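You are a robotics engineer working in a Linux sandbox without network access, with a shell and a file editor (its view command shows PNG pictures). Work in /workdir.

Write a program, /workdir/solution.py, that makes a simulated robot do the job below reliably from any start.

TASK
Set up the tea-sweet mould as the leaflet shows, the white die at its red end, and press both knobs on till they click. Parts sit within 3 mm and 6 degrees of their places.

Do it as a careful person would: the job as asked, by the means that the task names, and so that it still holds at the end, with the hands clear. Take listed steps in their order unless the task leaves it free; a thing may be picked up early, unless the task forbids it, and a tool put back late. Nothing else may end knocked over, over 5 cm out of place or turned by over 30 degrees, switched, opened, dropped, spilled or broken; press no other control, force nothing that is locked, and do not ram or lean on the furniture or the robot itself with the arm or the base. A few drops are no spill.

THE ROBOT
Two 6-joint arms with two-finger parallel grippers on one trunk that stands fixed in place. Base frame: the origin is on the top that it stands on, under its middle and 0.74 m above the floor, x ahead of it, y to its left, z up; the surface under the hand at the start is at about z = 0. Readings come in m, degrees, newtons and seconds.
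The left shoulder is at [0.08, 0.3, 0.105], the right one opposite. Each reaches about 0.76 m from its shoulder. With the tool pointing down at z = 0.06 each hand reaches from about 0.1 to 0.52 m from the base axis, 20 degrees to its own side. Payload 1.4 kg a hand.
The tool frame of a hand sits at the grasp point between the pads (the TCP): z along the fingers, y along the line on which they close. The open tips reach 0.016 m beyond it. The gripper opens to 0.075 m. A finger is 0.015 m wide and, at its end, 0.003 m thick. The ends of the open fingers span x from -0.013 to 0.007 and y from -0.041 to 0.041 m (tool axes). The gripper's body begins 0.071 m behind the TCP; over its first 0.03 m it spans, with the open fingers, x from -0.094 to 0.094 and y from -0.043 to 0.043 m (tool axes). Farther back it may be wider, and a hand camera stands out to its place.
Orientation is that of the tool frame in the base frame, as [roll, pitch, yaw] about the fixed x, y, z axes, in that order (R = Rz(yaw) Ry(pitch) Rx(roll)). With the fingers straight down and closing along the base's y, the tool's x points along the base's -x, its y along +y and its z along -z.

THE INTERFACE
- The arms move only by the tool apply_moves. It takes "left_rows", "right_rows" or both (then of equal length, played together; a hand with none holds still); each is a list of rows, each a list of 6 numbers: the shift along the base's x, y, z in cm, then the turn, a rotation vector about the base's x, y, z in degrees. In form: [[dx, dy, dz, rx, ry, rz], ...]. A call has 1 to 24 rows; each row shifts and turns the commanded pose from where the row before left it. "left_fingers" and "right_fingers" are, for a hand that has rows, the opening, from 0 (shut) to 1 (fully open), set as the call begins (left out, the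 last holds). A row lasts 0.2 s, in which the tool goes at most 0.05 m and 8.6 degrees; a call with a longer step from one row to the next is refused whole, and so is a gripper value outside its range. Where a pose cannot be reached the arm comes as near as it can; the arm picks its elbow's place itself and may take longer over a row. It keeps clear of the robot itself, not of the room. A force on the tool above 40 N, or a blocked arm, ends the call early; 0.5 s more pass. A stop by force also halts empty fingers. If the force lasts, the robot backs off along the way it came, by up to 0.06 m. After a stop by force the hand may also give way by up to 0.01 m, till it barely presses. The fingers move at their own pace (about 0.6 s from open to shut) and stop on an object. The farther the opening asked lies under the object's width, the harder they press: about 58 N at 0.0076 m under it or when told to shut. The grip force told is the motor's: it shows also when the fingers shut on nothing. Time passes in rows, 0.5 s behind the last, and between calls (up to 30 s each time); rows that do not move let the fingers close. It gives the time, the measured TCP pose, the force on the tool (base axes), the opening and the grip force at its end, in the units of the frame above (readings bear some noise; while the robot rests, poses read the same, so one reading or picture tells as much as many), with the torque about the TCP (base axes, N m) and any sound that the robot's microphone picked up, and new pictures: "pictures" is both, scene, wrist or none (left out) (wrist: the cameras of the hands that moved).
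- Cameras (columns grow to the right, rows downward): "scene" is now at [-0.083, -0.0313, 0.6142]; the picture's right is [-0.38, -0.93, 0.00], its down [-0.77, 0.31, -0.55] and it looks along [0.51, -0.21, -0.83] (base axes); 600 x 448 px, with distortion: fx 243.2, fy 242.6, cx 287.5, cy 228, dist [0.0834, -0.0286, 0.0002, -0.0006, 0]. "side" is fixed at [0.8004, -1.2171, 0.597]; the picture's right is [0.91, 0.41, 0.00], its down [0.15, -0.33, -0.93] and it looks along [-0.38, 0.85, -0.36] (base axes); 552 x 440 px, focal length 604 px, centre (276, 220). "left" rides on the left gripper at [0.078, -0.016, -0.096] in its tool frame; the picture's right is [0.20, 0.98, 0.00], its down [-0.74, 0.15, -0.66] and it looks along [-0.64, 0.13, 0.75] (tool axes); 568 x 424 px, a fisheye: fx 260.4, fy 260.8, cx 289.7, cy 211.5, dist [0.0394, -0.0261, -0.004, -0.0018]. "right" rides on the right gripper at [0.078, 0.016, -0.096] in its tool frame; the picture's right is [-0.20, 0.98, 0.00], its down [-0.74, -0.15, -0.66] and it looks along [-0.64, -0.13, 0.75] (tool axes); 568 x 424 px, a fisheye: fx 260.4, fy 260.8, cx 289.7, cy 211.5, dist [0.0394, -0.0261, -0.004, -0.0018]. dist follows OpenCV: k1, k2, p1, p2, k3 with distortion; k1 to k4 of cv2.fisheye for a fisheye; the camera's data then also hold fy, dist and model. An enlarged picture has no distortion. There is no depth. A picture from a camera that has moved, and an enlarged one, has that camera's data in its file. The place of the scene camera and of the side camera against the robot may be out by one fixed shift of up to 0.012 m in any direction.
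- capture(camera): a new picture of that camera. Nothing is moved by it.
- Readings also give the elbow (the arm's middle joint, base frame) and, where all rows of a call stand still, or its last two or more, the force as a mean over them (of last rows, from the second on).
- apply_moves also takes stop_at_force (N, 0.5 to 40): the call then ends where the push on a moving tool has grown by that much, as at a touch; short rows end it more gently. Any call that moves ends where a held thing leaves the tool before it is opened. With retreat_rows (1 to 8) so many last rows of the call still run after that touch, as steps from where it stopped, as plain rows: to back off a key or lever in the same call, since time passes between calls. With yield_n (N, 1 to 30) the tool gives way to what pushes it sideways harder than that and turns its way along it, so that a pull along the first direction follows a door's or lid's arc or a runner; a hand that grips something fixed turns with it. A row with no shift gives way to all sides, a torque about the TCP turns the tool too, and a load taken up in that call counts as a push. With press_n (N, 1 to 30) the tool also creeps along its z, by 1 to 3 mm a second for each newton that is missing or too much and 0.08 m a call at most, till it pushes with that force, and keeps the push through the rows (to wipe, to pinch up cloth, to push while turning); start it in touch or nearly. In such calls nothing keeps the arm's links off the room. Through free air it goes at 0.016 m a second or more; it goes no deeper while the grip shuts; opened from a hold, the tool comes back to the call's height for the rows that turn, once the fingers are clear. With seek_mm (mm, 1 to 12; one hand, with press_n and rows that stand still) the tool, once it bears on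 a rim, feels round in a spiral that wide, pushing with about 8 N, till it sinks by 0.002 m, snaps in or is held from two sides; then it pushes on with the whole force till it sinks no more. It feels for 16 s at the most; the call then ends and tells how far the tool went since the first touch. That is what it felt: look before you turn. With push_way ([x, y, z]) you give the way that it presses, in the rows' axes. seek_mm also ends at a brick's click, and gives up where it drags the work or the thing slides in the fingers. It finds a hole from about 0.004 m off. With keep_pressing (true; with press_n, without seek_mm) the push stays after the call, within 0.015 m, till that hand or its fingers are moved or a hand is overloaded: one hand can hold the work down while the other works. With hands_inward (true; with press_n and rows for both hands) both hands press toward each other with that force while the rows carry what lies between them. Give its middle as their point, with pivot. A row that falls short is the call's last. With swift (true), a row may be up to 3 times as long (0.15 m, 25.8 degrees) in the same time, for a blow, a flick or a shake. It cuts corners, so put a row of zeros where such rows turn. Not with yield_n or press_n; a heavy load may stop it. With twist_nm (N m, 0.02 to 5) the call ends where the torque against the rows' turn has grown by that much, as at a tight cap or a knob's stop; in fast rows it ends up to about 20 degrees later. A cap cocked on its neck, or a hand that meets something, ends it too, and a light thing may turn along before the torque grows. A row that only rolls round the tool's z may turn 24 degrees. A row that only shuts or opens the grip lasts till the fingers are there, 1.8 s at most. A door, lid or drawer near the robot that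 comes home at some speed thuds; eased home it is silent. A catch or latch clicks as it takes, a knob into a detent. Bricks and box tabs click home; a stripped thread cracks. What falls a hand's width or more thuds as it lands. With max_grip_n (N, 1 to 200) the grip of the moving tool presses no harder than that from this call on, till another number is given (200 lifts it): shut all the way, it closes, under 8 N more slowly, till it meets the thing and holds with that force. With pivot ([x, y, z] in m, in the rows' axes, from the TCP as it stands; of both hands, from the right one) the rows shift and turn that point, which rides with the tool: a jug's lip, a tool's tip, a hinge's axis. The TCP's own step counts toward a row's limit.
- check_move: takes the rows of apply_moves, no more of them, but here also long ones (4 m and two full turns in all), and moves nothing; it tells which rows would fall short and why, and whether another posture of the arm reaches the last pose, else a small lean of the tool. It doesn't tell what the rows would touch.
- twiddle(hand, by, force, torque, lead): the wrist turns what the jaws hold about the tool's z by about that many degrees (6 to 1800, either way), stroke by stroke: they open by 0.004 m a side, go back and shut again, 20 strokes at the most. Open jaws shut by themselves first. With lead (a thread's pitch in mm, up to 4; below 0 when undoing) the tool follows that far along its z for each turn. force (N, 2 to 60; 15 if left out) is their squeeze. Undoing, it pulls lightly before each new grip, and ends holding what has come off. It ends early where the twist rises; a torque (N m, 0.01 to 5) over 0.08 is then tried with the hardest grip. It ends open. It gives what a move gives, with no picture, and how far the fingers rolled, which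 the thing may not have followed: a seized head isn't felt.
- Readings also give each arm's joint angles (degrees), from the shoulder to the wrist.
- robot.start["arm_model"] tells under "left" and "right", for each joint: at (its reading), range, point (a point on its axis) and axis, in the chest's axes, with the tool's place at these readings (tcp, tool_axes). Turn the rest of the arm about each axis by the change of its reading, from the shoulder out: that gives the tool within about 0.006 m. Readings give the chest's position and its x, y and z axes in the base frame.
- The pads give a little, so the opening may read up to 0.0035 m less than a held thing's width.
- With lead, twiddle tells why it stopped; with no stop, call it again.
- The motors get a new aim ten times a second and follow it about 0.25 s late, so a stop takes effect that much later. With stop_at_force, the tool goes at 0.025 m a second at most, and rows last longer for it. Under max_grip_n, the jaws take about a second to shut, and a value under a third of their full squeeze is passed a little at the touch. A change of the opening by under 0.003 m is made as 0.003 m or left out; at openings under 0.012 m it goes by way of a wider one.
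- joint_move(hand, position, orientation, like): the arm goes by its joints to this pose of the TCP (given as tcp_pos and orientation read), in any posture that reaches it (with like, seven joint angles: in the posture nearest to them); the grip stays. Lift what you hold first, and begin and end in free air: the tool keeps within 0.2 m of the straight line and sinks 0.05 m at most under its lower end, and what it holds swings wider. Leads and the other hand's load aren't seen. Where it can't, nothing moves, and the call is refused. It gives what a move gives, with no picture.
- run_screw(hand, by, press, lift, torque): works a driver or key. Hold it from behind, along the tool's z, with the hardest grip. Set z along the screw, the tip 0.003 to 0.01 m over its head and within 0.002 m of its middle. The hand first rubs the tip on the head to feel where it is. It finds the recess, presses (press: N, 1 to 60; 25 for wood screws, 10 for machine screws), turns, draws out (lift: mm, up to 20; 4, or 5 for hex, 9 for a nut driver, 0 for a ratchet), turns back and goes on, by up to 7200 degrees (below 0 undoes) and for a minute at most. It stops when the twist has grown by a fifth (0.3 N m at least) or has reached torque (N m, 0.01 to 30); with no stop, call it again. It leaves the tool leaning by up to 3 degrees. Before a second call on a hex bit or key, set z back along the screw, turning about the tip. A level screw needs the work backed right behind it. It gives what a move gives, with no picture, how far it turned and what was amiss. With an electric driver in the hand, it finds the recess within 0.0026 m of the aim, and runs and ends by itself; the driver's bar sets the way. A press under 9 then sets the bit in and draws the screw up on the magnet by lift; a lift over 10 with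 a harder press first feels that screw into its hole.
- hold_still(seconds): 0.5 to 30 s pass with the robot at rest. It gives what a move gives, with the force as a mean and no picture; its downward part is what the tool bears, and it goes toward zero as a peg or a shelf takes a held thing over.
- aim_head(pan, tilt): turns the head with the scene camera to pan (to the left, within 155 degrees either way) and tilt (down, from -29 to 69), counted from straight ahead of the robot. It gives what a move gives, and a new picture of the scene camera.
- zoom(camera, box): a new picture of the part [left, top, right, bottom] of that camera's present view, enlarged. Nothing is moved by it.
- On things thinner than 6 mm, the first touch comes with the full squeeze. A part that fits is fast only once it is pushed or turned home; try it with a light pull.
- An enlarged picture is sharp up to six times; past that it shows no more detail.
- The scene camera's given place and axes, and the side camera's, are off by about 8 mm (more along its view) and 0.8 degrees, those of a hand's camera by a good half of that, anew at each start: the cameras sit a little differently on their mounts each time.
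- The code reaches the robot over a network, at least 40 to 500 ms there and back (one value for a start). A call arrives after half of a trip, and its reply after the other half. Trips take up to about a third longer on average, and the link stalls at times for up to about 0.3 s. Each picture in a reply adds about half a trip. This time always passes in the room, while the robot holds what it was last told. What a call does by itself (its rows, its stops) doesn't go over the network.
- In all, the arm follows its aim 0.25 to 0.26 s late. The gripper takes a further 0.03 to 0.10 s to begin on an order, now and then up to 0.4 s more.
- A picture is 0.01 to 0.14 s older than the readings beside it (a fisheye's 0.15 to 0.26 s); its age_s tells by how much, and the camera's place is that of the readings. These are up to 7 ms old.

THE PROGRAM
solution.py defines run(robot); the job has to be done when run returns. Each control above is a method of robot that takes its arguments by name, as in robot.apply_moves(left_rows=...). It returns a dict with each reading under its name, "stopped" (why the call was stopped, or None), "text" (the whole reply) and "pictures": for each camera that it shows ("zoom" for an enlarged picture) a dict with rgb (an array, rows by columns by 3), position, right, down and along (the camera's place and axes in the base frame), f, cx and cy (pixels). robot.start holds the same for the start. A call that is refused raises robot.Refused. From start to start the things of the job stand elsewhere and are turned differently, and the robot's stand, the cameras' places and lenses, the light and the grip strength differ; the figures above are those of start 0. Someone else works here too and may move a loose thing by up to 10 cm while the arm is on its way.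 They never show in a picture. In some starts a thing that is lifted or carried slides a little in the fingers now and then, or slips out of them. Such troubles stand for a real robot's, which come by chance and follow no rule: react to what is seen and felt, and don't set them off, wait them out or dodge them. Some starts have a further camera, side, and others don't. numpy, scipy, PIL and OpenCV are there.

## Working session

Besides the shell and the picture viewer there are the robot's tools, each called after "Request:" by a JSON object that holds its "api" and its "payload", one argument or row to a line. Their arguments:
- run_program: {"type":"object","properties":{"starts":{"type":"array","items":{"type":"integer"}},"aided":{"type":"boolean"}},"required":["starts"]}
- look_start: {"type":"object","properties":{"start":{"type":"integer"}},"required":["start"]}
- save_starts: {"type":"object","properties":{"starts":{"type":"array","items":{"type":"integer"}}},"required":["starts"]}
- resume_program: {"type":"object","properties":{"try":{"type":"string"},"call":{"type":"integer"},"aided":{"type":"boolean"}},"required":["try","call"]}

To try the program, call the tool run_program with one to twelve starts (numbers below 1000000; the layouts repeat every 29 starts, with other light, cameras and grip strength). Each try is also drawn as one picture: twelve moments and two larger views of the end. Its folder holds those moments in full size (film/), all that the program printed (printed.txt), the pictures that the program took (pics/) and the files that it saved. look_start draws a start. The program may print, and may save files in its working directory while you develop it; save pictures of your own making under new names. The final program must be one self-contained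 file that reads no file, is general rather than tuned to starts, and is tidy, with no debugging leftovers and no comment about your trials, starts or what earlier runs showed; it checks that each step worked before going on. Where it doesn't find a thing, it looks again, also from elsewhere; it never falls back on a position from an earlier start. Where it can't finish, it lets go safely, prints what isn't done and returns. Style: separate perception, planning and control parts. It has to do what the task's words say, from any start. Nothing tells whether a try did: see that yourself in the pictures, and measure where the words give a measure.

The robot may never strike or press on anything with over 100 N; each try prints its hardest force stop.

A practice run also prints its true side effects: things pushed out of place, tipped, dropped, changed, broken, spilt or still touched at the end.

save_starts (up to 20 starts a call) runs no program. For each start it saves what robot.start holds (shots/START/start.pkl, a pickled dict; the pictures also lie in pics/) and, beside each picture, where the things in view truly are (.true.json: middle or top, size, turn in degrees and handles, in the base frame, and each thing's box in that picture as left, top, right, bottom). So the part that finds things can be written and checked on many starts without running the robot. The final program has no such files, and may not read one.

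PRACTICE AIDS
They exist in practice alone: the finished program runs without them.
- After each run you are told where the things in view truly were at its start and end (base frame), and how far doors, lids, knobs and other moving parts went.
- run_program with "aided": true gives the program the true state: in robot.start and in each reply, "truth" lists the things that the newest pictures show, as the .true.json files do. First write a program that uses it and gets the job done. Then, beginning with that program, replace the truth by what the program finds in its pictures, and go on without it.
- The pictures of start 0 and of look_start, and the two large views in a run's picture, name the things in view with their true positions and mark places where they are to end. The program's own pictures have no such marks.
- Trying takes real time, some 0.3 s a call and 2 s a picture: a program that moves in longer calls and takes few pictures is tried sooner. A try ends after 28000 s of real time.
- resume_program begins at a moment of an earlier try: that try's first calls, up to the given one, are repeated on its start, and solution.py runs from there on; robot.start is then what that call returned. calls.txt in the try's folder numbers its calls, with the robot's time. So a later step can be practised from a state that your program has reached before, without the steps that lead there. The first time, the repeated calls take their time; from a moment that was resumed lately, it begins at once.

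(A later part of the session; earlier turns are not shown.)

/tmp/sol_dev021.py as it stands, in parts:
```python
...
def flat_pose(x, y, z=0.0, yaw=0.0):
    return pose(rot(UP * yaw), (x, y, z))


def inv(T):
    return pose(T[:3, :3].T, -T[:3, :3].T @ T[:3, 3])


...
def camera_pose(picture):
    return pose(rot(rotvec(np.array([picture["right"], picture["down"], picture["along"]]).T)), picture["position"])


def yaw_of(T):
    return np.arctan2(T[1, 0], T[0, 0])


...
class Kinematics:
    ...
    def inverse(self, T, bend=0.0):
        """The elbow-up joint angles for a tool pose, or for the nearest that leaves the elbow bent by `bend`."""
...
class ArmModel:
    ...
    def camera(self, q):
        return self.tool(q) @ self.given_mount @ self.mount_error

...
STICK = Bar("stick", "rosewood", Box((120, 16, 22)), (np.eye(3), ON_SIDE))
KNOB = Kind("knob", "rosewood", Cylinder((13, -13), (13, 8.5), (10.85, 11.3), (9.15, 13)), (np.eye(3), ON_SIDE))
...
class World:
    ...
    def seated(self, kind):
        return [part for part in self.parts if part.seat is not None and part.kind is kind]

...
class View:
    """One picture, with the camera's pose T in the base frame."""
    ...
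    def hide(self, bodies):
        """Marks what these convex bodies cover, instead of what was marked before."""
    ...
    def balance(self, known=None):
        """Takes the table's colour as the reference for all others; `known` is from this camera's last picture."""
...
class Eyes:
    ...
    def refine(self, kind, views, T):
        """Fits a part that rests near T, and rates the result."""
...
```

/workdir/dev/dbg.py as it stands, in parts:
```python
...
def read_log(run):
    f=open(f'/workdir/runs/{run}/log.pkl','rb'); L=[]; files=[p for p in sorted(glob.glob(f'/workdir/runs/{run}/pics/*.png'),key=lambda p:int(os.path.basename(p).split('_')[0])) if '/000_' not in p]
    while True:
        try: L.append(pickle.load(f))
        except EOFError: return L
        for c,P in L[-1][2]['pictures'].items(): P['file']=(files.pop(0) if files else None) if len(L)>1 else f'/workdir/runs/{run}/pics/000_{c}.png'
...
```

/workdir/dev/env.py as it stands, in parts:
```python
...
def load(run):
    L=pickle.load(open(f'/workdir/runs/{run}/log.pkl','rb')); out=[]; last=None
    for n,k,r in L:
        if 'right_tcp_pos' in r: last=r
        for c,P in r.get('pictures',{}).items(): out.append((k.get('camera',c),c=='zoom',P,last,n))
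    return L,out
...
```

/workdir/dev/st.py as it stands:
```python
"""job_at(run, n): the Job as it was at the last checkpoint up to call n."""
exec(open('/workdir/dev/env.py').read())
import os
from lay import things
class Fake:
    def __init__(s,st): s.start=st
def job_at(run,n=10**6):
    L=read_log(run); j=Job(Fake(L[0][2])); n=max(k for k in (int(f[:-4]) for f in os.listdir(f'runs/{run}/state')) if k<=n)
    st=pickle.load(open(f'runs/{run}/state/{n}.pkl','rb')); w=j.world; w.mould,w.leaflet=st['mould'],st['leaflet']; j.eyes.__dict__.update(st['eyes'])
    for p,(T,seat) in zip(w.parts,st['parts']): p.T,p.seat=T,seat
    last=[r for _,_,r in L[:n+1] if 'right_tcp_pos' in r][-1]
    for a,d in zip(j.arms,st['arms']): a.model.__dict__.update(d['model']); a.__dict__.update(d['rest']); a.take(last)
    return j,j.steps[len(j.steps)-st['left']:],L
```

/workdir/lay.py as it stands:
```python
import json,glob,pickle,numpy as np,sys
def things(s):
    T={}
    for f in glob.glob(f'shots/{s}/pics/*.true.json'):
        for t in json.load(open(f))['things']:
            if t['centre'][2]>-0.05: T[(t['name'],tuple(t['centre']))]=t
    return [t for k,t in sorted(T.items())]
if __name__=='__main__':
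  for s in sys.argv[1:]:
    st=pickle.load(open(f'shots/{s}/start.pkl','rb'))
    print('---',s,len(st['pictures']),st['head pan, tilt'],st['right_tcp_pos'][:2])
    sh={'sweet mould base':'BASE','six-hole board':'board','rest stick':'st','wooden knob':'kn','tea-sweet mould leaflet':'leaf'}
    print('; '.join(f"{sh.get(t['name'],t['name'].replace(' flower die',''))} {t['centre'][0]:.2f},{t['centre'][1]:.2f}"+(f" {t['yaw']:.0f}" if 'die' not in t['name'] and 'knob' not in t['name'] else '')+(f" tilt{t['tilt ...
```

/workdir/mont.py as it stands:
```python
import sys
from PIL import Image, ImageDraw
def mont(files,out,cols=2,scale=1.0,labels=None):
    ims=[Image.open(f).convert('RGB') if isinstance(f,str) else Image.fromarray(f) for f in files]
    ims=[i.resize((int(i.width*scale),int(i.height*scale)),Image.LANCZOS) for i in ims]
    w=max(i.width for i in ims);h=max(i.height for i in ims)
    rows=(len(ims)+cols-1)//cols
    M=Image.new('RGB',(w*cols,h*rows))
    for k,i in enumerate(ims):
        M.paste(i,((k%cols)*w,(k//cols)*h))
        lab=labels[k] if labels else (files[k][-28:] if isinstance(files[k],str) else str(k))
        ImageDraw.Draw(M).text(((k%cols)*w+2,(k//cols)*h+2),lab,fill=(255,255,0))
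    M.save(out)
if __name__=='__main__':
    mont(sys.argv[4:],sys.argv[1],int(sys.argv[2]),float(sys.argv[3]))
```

View /workdir/v/a.png

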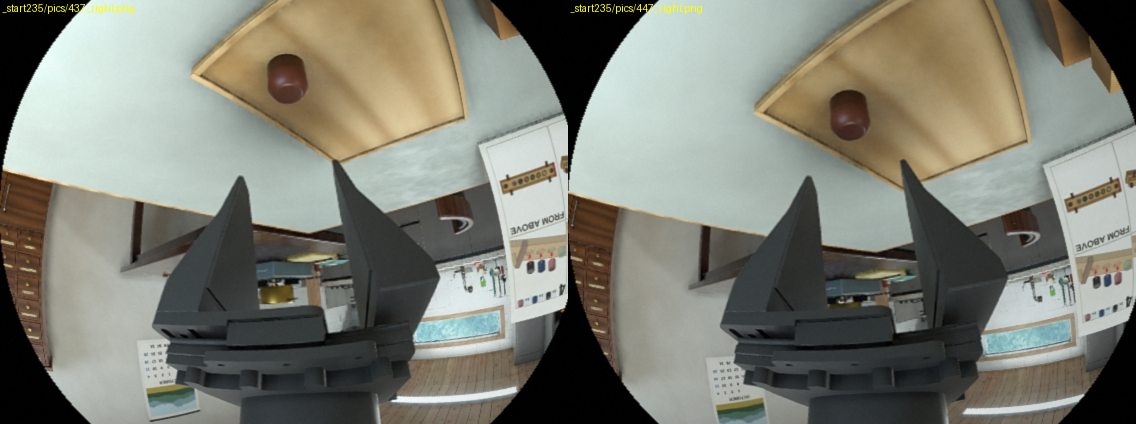

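View /workdir/v/b.png

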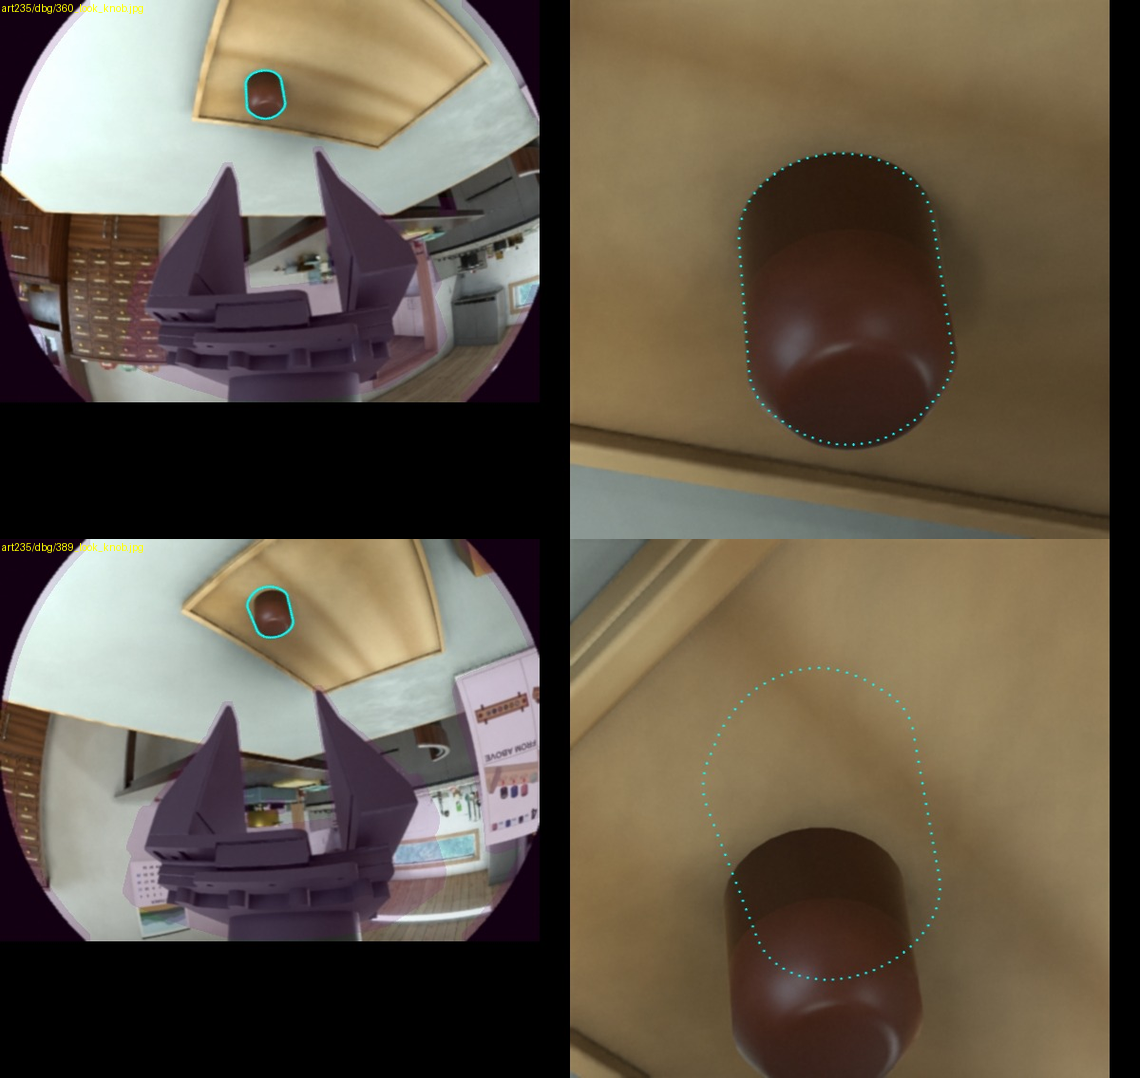

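```bash
cd /workdir && cat > dev/q10.py <<'E'
import cv2,numpy as np,glob,json,sys
for f in sorted(glob.glob(f'/workdir/runs/{sys.argv[1]}/pics/*_right.png')):
    im=cv2.imread(f).astype(float)[:200,200:400]; m=(im[...,2]>1.5*im[...,1])&(im[...,2]<130)&(im[...,2]>30)
    y,x=np.nonzero(m); j=json.load(open(f[:-3]+'json'))
    print(f[-13:],round(x.mean()+200,1),round(y.mean(),1),len(x),np.round(j['position'],4),np.round(j['along'],3),j.get('age_s'))
E
python dev/q10.py 022_start235; tail -13 runs/022_start235/calls.txt
```

```text
437_right.png 286.9 77.7 1161 [ 0.4787 -0.4342  0.1359] [ 0.901  0.145 -0.409] 0.163
438_right.png 284.8 90.1 1212 [ 0.4787 -0.4342  0.1359] [ 0.901  0.145 -0.409] 0.163
440_right.png 281.5 112.7 1203 [ 0.4781 -0.4338  0.1345] [ 0.898  0.146 -0.415] 0.18
441_right.png 281.7 112.9 1132 [ 0.4781 -0.4338  0.1345] [ 0.898  0.146 -0.415] 0.16
443_right.png 281.1 113.1 1221 [ 0.4781 -0.4337  0.1345] [ 0.898  0.146 -0.415] 0.167
444_right.png 281.2 113.2 1211 [ 0.4781 -0.4337  0.1345] [ 0.898  0.146 -0.415] 0.18
446_right.png 281.3 113.2 1207 [ 0.4781 -0.4336  0.1345] [ 0.898  0.147 -0.415] 0.178
447_right.png 281.2 113.1 1177 [ 0.478  -0.4336  0.1345] [ 0.898  0.147 -0.415] 0.18
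387 834.3 s apply_moves
388 834.4 s capture
389 834.6 s capture
390 836.3 s hold_still
391 836.4 s capture
392 836.5 s capture
393 838.2 s hold_still
394 838.3 s capture
395 838.5 s capture
396 840.2 s hold_still
397 840.3 s capture
398 840.5 s capture
399 842.1 s hold_still
```

```bash
cd /workdir && sed -n '368,385p' runs/021_start235/dbg.txt | cut -c1-200; cat > dev/q11.py <<'E'
exec(open('/workdir/dev/st.py').read())
job,_,L=job_at('021_start235',356); arm=job.arms[0]
P0=[r for n,k,r in L[388:389]][0]['pictures']['right']
for f in ('437','438','440','447'):
    j=json.load(open(f'runs/022_start235/pics/{f}_right.json')); P=dict(P0,**{k:j[k] for k in('position','right','down','along')},rgb=cv2.imread(f'runs/022_start235/pics/{f}_right.png')[...,::-1].copy())
    q=arm.model.kinematics.inverse(camera_pose(P)@inv(arm.model.given_mount)); v=View(P,arm.model.camera(q)); v.hide([]); v.balance(None)
    best=max((job.eyes.refine(KNOB,[v],flat_pose(x,-.405,.02)) for x in np.arange(.59,.66,.01)),key=lambda f:f.score)
    print(f,np.degrees(q),round(best.score,2),best.T[:3,3]*1000)
E
python dev/q11.py; python - <<'E'
import os; os.chdir('/workdir')
exec(open('/workdir/dev/st.py').read())
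job,_,L=job_at('021_start235',356); k=job.arms[0].model.kinematics; print(np.degrees(k.limits),abs(k.links))
for i in (383,386,387): print(i,L[i][0],np.array(L[i][1].get('right_rows',[[0]]))[-8:], L[i][2].get('right_joint angles'),L[i][2].get('t'))
E
```

```text
[554 1210s] mould again: 660 695 [ 0.83 -0.58 -0.39 -0.1  -0.08 -0.13]
[554 1210s] leaflet: [0.73]
[554 1210s] mast: 56 60 0.75 [12.64  3.27 -0.  ]
[560 1210s] finds knob: [(0.91, 613.0, -405.0, 20.0, 1), (0.27, 246.0, -23.0, 13.0, 1), (0.27, 217.0, -55.0, 13.0, 1)]
[560 1210s] survey:
[560 1210s] plan knob: right 3.37 [-13.72  54.23  49.97  53.44  76.92 -29.66] tilt 30.0 0.0 [-5.    0.    9.86] False None
[563 1218s] end knob: 1.1 True 1
[563 1218s] look knob: 0.67 [ 614.92 -402.16   12.93] [ 2.14  2.67 -7.  ] 1.0
[563 1218s] plan knob: right 2.77 [-13.37  54.76  50.59  52.22  77.07 -29.34] tilt 30.0 0.0 [-5.    0.    9.86] False None
[565 1227s] settle: [1.4  3.84 2.33] [ 0.49  0.21 -0.93  0.58  0.3   0.14] [-0. -0.  0. -0. -0. -0.]
[566 1232s] settle: [ 0.75  1.83 -0.86] [ 0.23  0.11 -0.02 -0.13  0.14  0.16] [-0.19 -0.09  0.37 -0.23 -0.12 -0.06]
[568 1232s] end knob: 0.35 True 1
[568 1232s] look knob: 0.9 [ 617.21 -404.73   20.07] [ 2.3  -2.57  7.14] 1.0
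[568 1232s] plan knob: right 2.94 [-13.6   55.85  46.92  54.84  76.97 -29.54] tilt 30.0 0.0 [-5.    0.    9.86] False None
[570 1239s] settle: [0.65 1.03 1.81] [ 0.18 -0.3   0.22 -0.25  0.26  0.09] [-0.28 -0.13  0.38 -0.18 -0.17 -0.12]
[571 1243s] settle: [ 0.79  0.86 -0.59] [ 0.1   0.44 -0.72  0.35 -0.02 -0.07] [-0.36 -0.01  0.29 -0.08 -0.28 -0.16]
[573 1243s] end knob: 0.33 True 1
[573 1243s] look knob: 0.91 [ 618.02 -404.61   20.28] [0.81 0.12 0.21] 1.0
437 [-13.97  61.92  20.79  75.37  77.45 -29.36] 0.58 [ 597.7  -405.43   19.91]
438 [-13.97  61.82  20.98  75.26  77.45 -29.36] 0.83 [ 616.78 -403.13   12.9 ]
440 [-13.94  61.9   21.25  75.35  77.43 -29.36] 0.87 [ 628.17 -404.8    20.23]
447 [-13.92  61.74  21.58  75.2   77.42 -29.37] 0.87 [ 628.23 -404.86   20.23]
[[-148.    173.  ]
 [ -88.    118.  ]
 [  25.76  175.  ]
 [ -88.     88.  ]
 [   2.    178.  ]
 [-118.    118.  ]] [0.26 0.25 0.07]
383 zoom [[0]] None None
386 apply_moves [[ 1.89  1.85 -0.31 -0.3  -1.51  4.04]
 [ 1.76  1.97 -0.32 -0.26 -1.51  3.99]
 [ 1.63  2.08 -0.32 -0.22 -1.51  3.95]
 [ 0.99  0.88 -0.75 -0.09 -0.67  1.73]
 [ 0.53 -0.12 -1.07 -0.   -0.01  0.  ]
 [ 0.23 -0.05 -0.48 -0.   -0.01  0.  ]
 [ 0.06 -0.01 -0.12 -0.   -0.    0.  ]
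 [ 0.    0.    0.    0.    0.    0.  ]] [-14.0, 61.2, 0.0, 22.2, 74.6, 77.4, -29.3] 833.5
387 apply_moves [[0. 0. 0. 0. 0. 0.]] [-14.0, 61.2, 0.0, 22.3, 74.6, 77.4, -29.3] 834.3
```

```bash
cd /workdir && ls runs/021_start250; grep -h -E "centre:|check stick|slide:" runs/021_start250/dbg.txt | cut -c1-200; python - <<'E'
import os; os.chdir('/workdir')
exec(open('/workdir/dev/st.py').read())
L=read_log('021_start250'); print([t for t in L[-1][2]['truth'] if 'stick' in t['name'] or 'base' in t['name']])
E
```

```text
calls.txt
dbg
dbg.txt
film
film.png
log.pkl
pics
printed.txt
solution.py
state
[68 137s] centre: 1.7
[69 140s] centre: 0.93
[70 142s] centre: -1.18
[76 152s] check stick: (136, 156) (772, 798) [-1.3  -0.18 -0.63  0.21  0.3   0.17] [0.81]
[118 250s] centre: 0.22
[123 256s] check stick: (142, 174) (516, 539) [-0.24  0.45  0.63  0.19 -1.14  0.54] [0.92]
[329 698s] check stick: (47, 50) (453, 534) [-0.55  0.   -0.57  0.01  0.05 -0.15] [0.25]
[329 698s] slide: -1.85
[333 704s] check stick: (38, 39) (284, 332) [ 0.8   0.45 -0.06  0.1  -0.25  0.19] [0.21]
[333 704s] slide: 0.56
[{'name': 'sweet mould base', 'centre': [0.365, -0.161, 0.038], 'size': [0.38, 0.08, 0.076], 'yaw': -44.0, 'tilt': 0, 'foot_top_z': [0.0, 0.076]}, {'name': 'rest stick', 'centre': [0.462, -0.255, 0.033], 'size': [0.016, 0.12, 0.022], 'yaw': 136.0, 'tilt': 0, 'foot_top_z': [0.022, 0.044]}, {'name': 'rest stick', 'centre': [0.266, -0.07, 0.033], 'size': [0.016, 0.12, 0.022], 'yaw': 136.0, 'tilt': 0, 'foot_top_z': [0.022, 0.044]}]
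```

```bash
cd /workdir && cat > dev/q12.py <<'E'
exec(open('/workdir/dev/st.py').read())
import glob,re
rows=[]
for d in sorted(glob.glob('runs/01[68]_*')+glob.glob('runs/02[0-9]_*')):
    run=d[5:]
    try: L=read_log(run); job,_,_=job_at(run)
    except Exception as e: continue
    if 'truth' not in L[0][2] or L[0][2]['t']>1: continue
    txt=open(d+'/dbg.txt').read(); slides=re.findall(r'slide: (\S+)',txt); checks=re.findall(r'check stick: .*?\[\s*(\S+)',txt); cen=re.findall(r'centre: (\S+)',txt)
    T=L[-1][2].get('truth',[]); b=[t for t in T if 'mould base' in t['name']]
    if not b: continue
    b=b[0]; M=job.world.mould; out=[]
    for p in job.world.seated(STICK):
        ss=[t for t in T if 'stick' in t['name']]
        if not ss: continue
        t=min(ss,key=lambda t:np.linalg.norm(np.array(t['centre'])-p.T[:3,3])); ax=p.T[:3,0]; a=np.radians(b['yaw']); n=np.array([-np.sin(a),np.cos(a),0]); n*=np.sign(n@ax)
        yaw=yaw_of(M)-np.arctan2(*(job.arms[0].model.stand[1::-1,0]))*0
        tr=(np.array(t['centre'])-b['centre'])@n*1000; me=(p.seat[:3,3]*(0,1,0))@p.seat[:3,0]*1000; out.append((round(tr,1),round(me,1))); rows.append((tr,me))
    print(run,out,'slides',slides,'checks',checks[:2],'centre',cen)
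r=np.array(rows); print(r.mean(0),r.std(0),np.std(r[:,0]-r[:,1]),np.corrcoef(r.T))
E
python dev/q12.py
```

```text
016_start146 [(1.4, 0.3), (-0.4, -0.2)] slides [] checks ['0.27', '-0.19'] centre ['0.69', '1.0', '-0.1']
016_start147 [(-0.6, 0.1), (0.6, -0.2)] slides [] checks ['-0.18', '0.09'] centre ['-0.07', '1.42', '0.18']
016_start148 [(0.2, 0.8), (-1.0, -0.2)] slides [] checks ['0.76', '-0.21'] centre ['0.78', '0.64']
016_start152 [(0.5, 0.0), (0.4, 0.1)] slides [] checks ['0.15', '0.'] centre ['0.05', '-0.22']
016_start153 [(0.6, -0.7), (1.4, 0.6)] slides [] checks ['0.58', '-0.74'] centre ['0.59', '-0.72']
016_start158 [(1.4, 0.0), (-1.3, -0.1)] slides [] checks ['-0.13', '0.02'] centre ['-0.22', '0.6']
016_start163 [(-2.6, -0.9), (-3.1, 0.0)] slides [] checks ['-0.88', '0.'] centre ['1.03', '-0.44', '0.22']
016_start164 [(0.3, 0.5), (-0.3, 0.1)] slides [] checks ['0.08', '0.5'] centre ['-0.05', '0.39']
016_start167 [(0.6, 0.3), (0.4, -0.0)] slides [] checks ['-0.01', '0.27'] centre ['0.15', '0.92', '0.12']
016_start169 [(-0.4, 0.2), (2.4, 1.3)] slides [] checks ['1.27', '0.15'] centre ['0.93', '0.62', '1.25', '0.66']
016_start171 [(-1.7, -1.3), (-1.2, -0.1)] slides [] checks ['-1.28', '-0.15'] centre ['2.51', '-0.13', '0.76']
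018_start174 [(0.4, -0.6), (-1.4, 1.2)] slides [] checks ['1.2', '-0.65'] centre ['0.65', '-0.98', '-0.45']
018_start179 [(-2.0, -0.2), (-8.0, -0.7)] slides [] checks ['-0.23', '-0.71'] centre ['-0.21', '-0.43']
018_start180 [(0.0, 0.3), (1.0, 0.1)] slides [] checks ['0.28', '0.09'] centre ['0.62', '0.52']
018_start182 [(-0.4, -0.4), (1.4, 0.7)] slides [] checks ['0.71', '-0.44'] centre ['0.38', '0.2']
018_start184 [(1.4, 0.7), (-1.4, 0.0)] slides [] checks ['0.02', '0.73'] centre ['-0.06', '1.29', '0.77']
018_start185 [(1.3, -0.0), (-0.3, 0.3)] slides [] checks ['-0.02', '0.26'] centre ['0.44', '1.47', '0.47']
018_start186 [(-3.7, 0.1), (-3.3, -0.6)] slides [] checks ['-0.62', '0.06'] centre ['0.53', '0.59']
018_start188 [(-1.0, -0.7), (-0.1, 0.3)] slides [] checks ['0.3', '-0.71'] centre ['-0.74', '-0.17']
018_start189 [(-0.4, 0.1), (-0.6, -0.3)] slides [] checks ['-0.27', '0.11'] centre ['1.1', '-0.09', '0.93', '1.05', '0.43']
018_start190 [(-1.2, -0.2), (0.1, 0.2)] slides [] checks ['0.25', '-0.19'] centre ['0.42', '-0.05']
018_start193 [(0.3, 0.3), (0.7, 0.2)] slides [] checks ['0.2', '0.35'] centre ['0.34', '0.8']
020_start203 [(0.4, -0.6), (-1.4, -0.3)] slides [] checks ['-0.3', '-0.6'] centre ['0.14', '-0.43']
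020_start208 [(0.0, 1.2), (-0.0, 0.1)] slides [] checks ['1.17', '0.14'] centre ['-0.01', '0.47']
020_start213 [(0.4, -0.2), (-2.4, -0.5)] slides ['-0.16', '-0.55'] checks ['-0.81', '-0.56'] centre ['-0.79', '-0.35']
021_start233 [(1.4, 1.0), (-0.4, 1.2)] slides ['1.04', '1.19'] checks ['0.22', '0.36'] centre ['1.06', '0.55', '0.39']
021_start234 [(-1.6, 0.3), (0.6, 1.3)] slides ['0.31', '1.31'] checks ['0.52', '-0.61'] centre ['-0.74', '0.03']
021_start235 [(0.2, 0.7), (-1.0, -0.6)] slides ['0.74', '-0.62'] checks ['0.35', '-0.13'] centre ['1.77', '1.48', '0.35', '0.88']
021_start242 [(1.4, 1.1), (-0.4, 0.8)] slides ['1.05', '2.02', '0.82'] checks ['1.47', '0.23'] centre ['0.64', '0.71', '2.02', '0.96', '0.55']
021_start249 [(1.2, 0.3), (-0.3, 0.7)] slides [] checks ['0.67', '0.29'] centre ['0.11', '0.3']
021_start250 [(-3.3, -1.8), (-0.2, 0.6)] slides ['-1.85', '0.56'] checks ['-1.3', '-0.24'] centre ['1.7', '0.93', '-1.18', '0.22']
021_start252 [(-0.4, 1.1), (-0.7, -0.3)] slides ['1.11', '-0.34'] checks ['-0.62', '0.33'] centre ['-0.25', '0.77']
021_start254 [(0.6, 1.4), (1.4, 1.2)] slides ['1.37', '1.2'] checks ['0.95', '0.69'] centre ['0.04', '1.61', '0.34']
021_start255 [(-2.2, 0.9), (-2.2, 1.2)] slides ['0.9', '1.17'] checks ['0.68', '0.25'] centre ['0.2', '0.29']
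021_start257 [(1.4, 1.0), (-0.4, 1.8)] slides ['0.98', '1.81'] checks ['0.71', '-0.03'] centre ['0.64', '0.63']
021_start259 [(1.4, 0.4), (-1.4, -0.1)] slides [] checks ['0.45', '-0.1'] centre ['-0.37', '0.93', '0.45']
021_start260 [(1.0, 0.9), (0.0, 1.0)] slides ['0.86', '1.02'] checks ['0.3', '0.1'] centre ['-0.08', '0.65']
[-0.36  0.23] [1.57 0.68] 1.406844028443138 [[1.   0.45]
 [0.45 1.  ]]
```

```bash
cd /workdir && python mont.py v/a.png 1 1.0 runs/021_start250/dbg/329_check_stick.jpg runs/021_start257/dbg/$(ls runs/021_start257/dbg | grep check_stick | tail -1)
```

```text
(no output)
```

View /workdir/v/a.png

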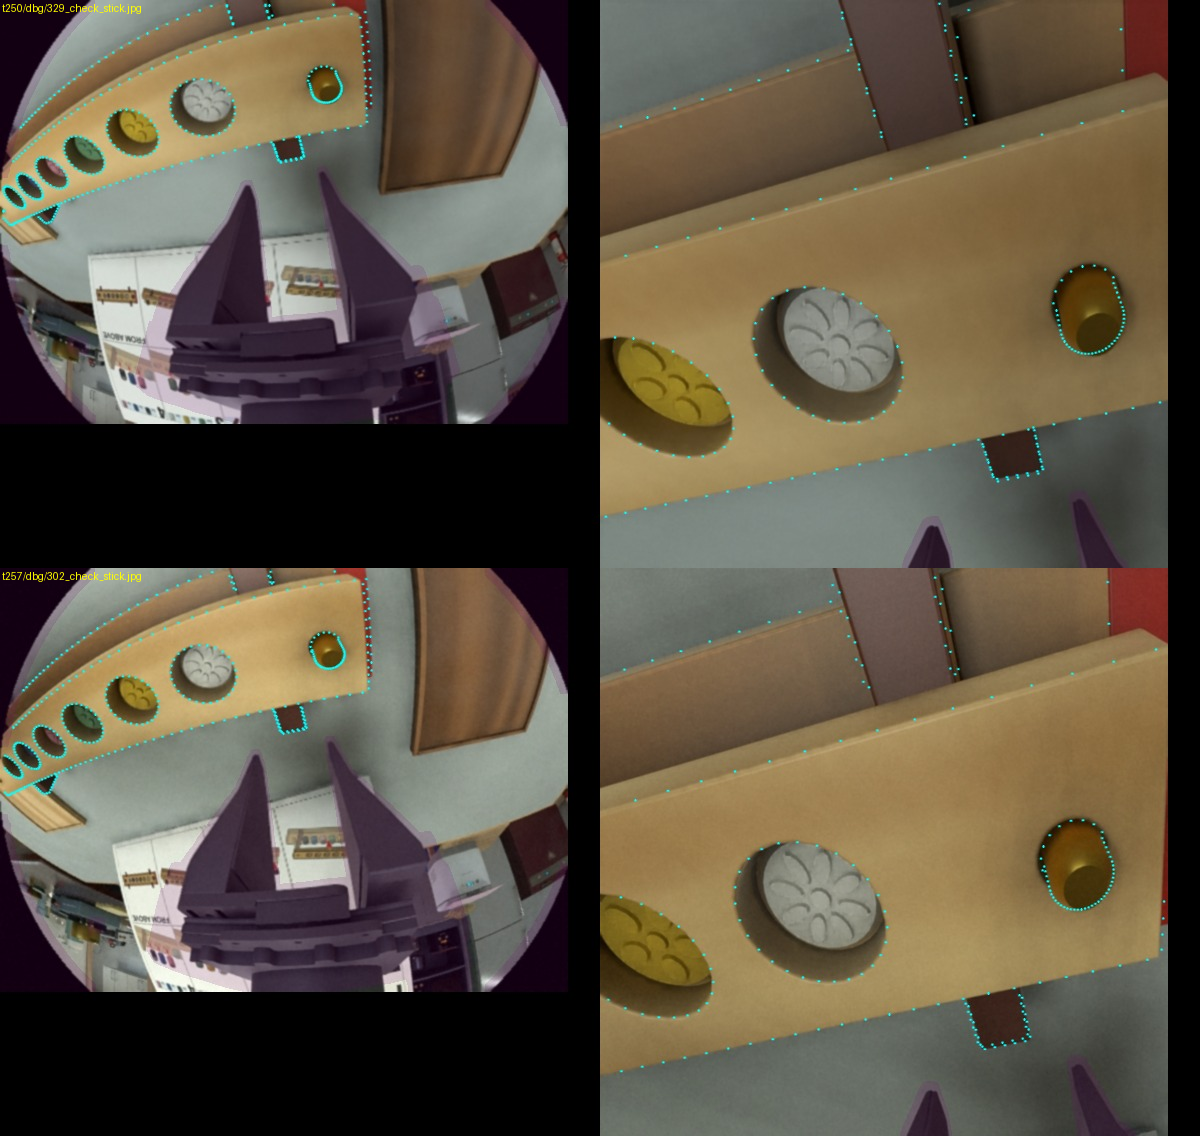

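```bash
cd /workdir && grep -h -B1 "slide:" runs/02[01]_*/dbg.txt | grep check | cut -c1-120
```

```text
[691 1479s] check stick: (59, 60) (365, 399) [ 0.39 -0.14 -0.14  0.09 -0.28 -0.23] [0.24]
[697 1494s] check stick: (46, 48) (326, 359) [ 0.27 -0.17 -0.41 -0.07 -0.16 -0.33] [0.19]
[309 638s] check stick: (50, 50) (296, 331) [ 0.82  0.32 -0.11 -0.1  -0.23 -0.62] [0.19]
[315 652s] check stick: (51, 52) (326, 341) [ 0.83 -0.14 -0.54  0.15 -0.16 -0.15] [0.22]
[305 633s] check stick: (45, 46) (315, 340) [ 0.92  0.52 -0.29  0.05 -0.21  0.11] [0.19]
[309 639s] check stick: (47, 47) (414, 484) [ 0.78  0.35 -0.58  0.08 -0.32 -0.39] [0.22]
[324 702s] check stick: (44, 44) (448, 495) [ 0.39 -0.1  -0.4   0.11 -0.   -0.15] [0.16]
[328 709s] check stick: (34, 35) (279, 296) [-0.49 -0.31 -0.61 -0.04 -0.09 -0.21] [0.13]
[300 636s] check stick: (50, 50) (314, 351) [ 0.82  0.42 -0.26  0.11 -0.21  0.22] [0.19]
[306 651s] check stick: (41, 43) (266, 313) [ 0.56 -0.02  0.42  0.02  0.19  0.14] [0.22]
[319 680s] check stick: (45, 48) (280, 328) [0.82 0.04 1.04 0.07 0.32 0.05] [0.21]
[329 698s] check stick: (47, 50) (453, 534) [-0.55  0.   -0.57  0.01  0.05 -0.15] [0.25]
[333 704s] check stick: (38, 39) (284, 332) [ 0.8   0.45 -0.06  0.1  -0.25  0.19] [0.21]
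[301 727s] check stick: (44, 44) (308, 328) [ 0.77  0.17 -0.32  0.1  -0.17 -0.22] [0.15]
[305 734s] check stick: (42, 42) (396, 469) [ 0.28  0.42 -0.28  0.05 -0.04  0.13] [0.19]
[298 737s] check stick: (47, 48) (346, 363) [ 0.67  0.02 -0.32  0.14 -0.23 -0.01] [0.19]
[302 745s] check stick: (45, 45) (401, 481) [ 0.25  0.35 -0.45  0.07 -0.04 -0.07] [0.19]
[293 662s] check stick: (47, 47) (299, 313) [ 0.65 -0.19 -0.34  0.12 -0.3  -0.19] [0.2]
[297 669s] check stick: (43, 44) (405, 460) [ 0.49 -0.27 -0.38  0.14 -0.08 -0.04] [0.19]
[298 657s] check stick: (54, 56) (341, 355) [ 1.01  0.2  -0.37  0.13 -0.42  0.14] [0.22]
[302 664s] check stick: (47, 49) (441, 501) [ 1.1   0.62 -0.29  0.08 -0.51 -0.  ] [0.19]
[299 636s] check stick: (47, 47) (314, 347) [ 0.75  0.15 -0.33  0.1  -0.2   0.04] [0.19]
[303 642s] check stick: (46, 47) (443, 466) [ 0.72  0.69 -0.17  0.03 -0.3  -0.06] [0.19]
```

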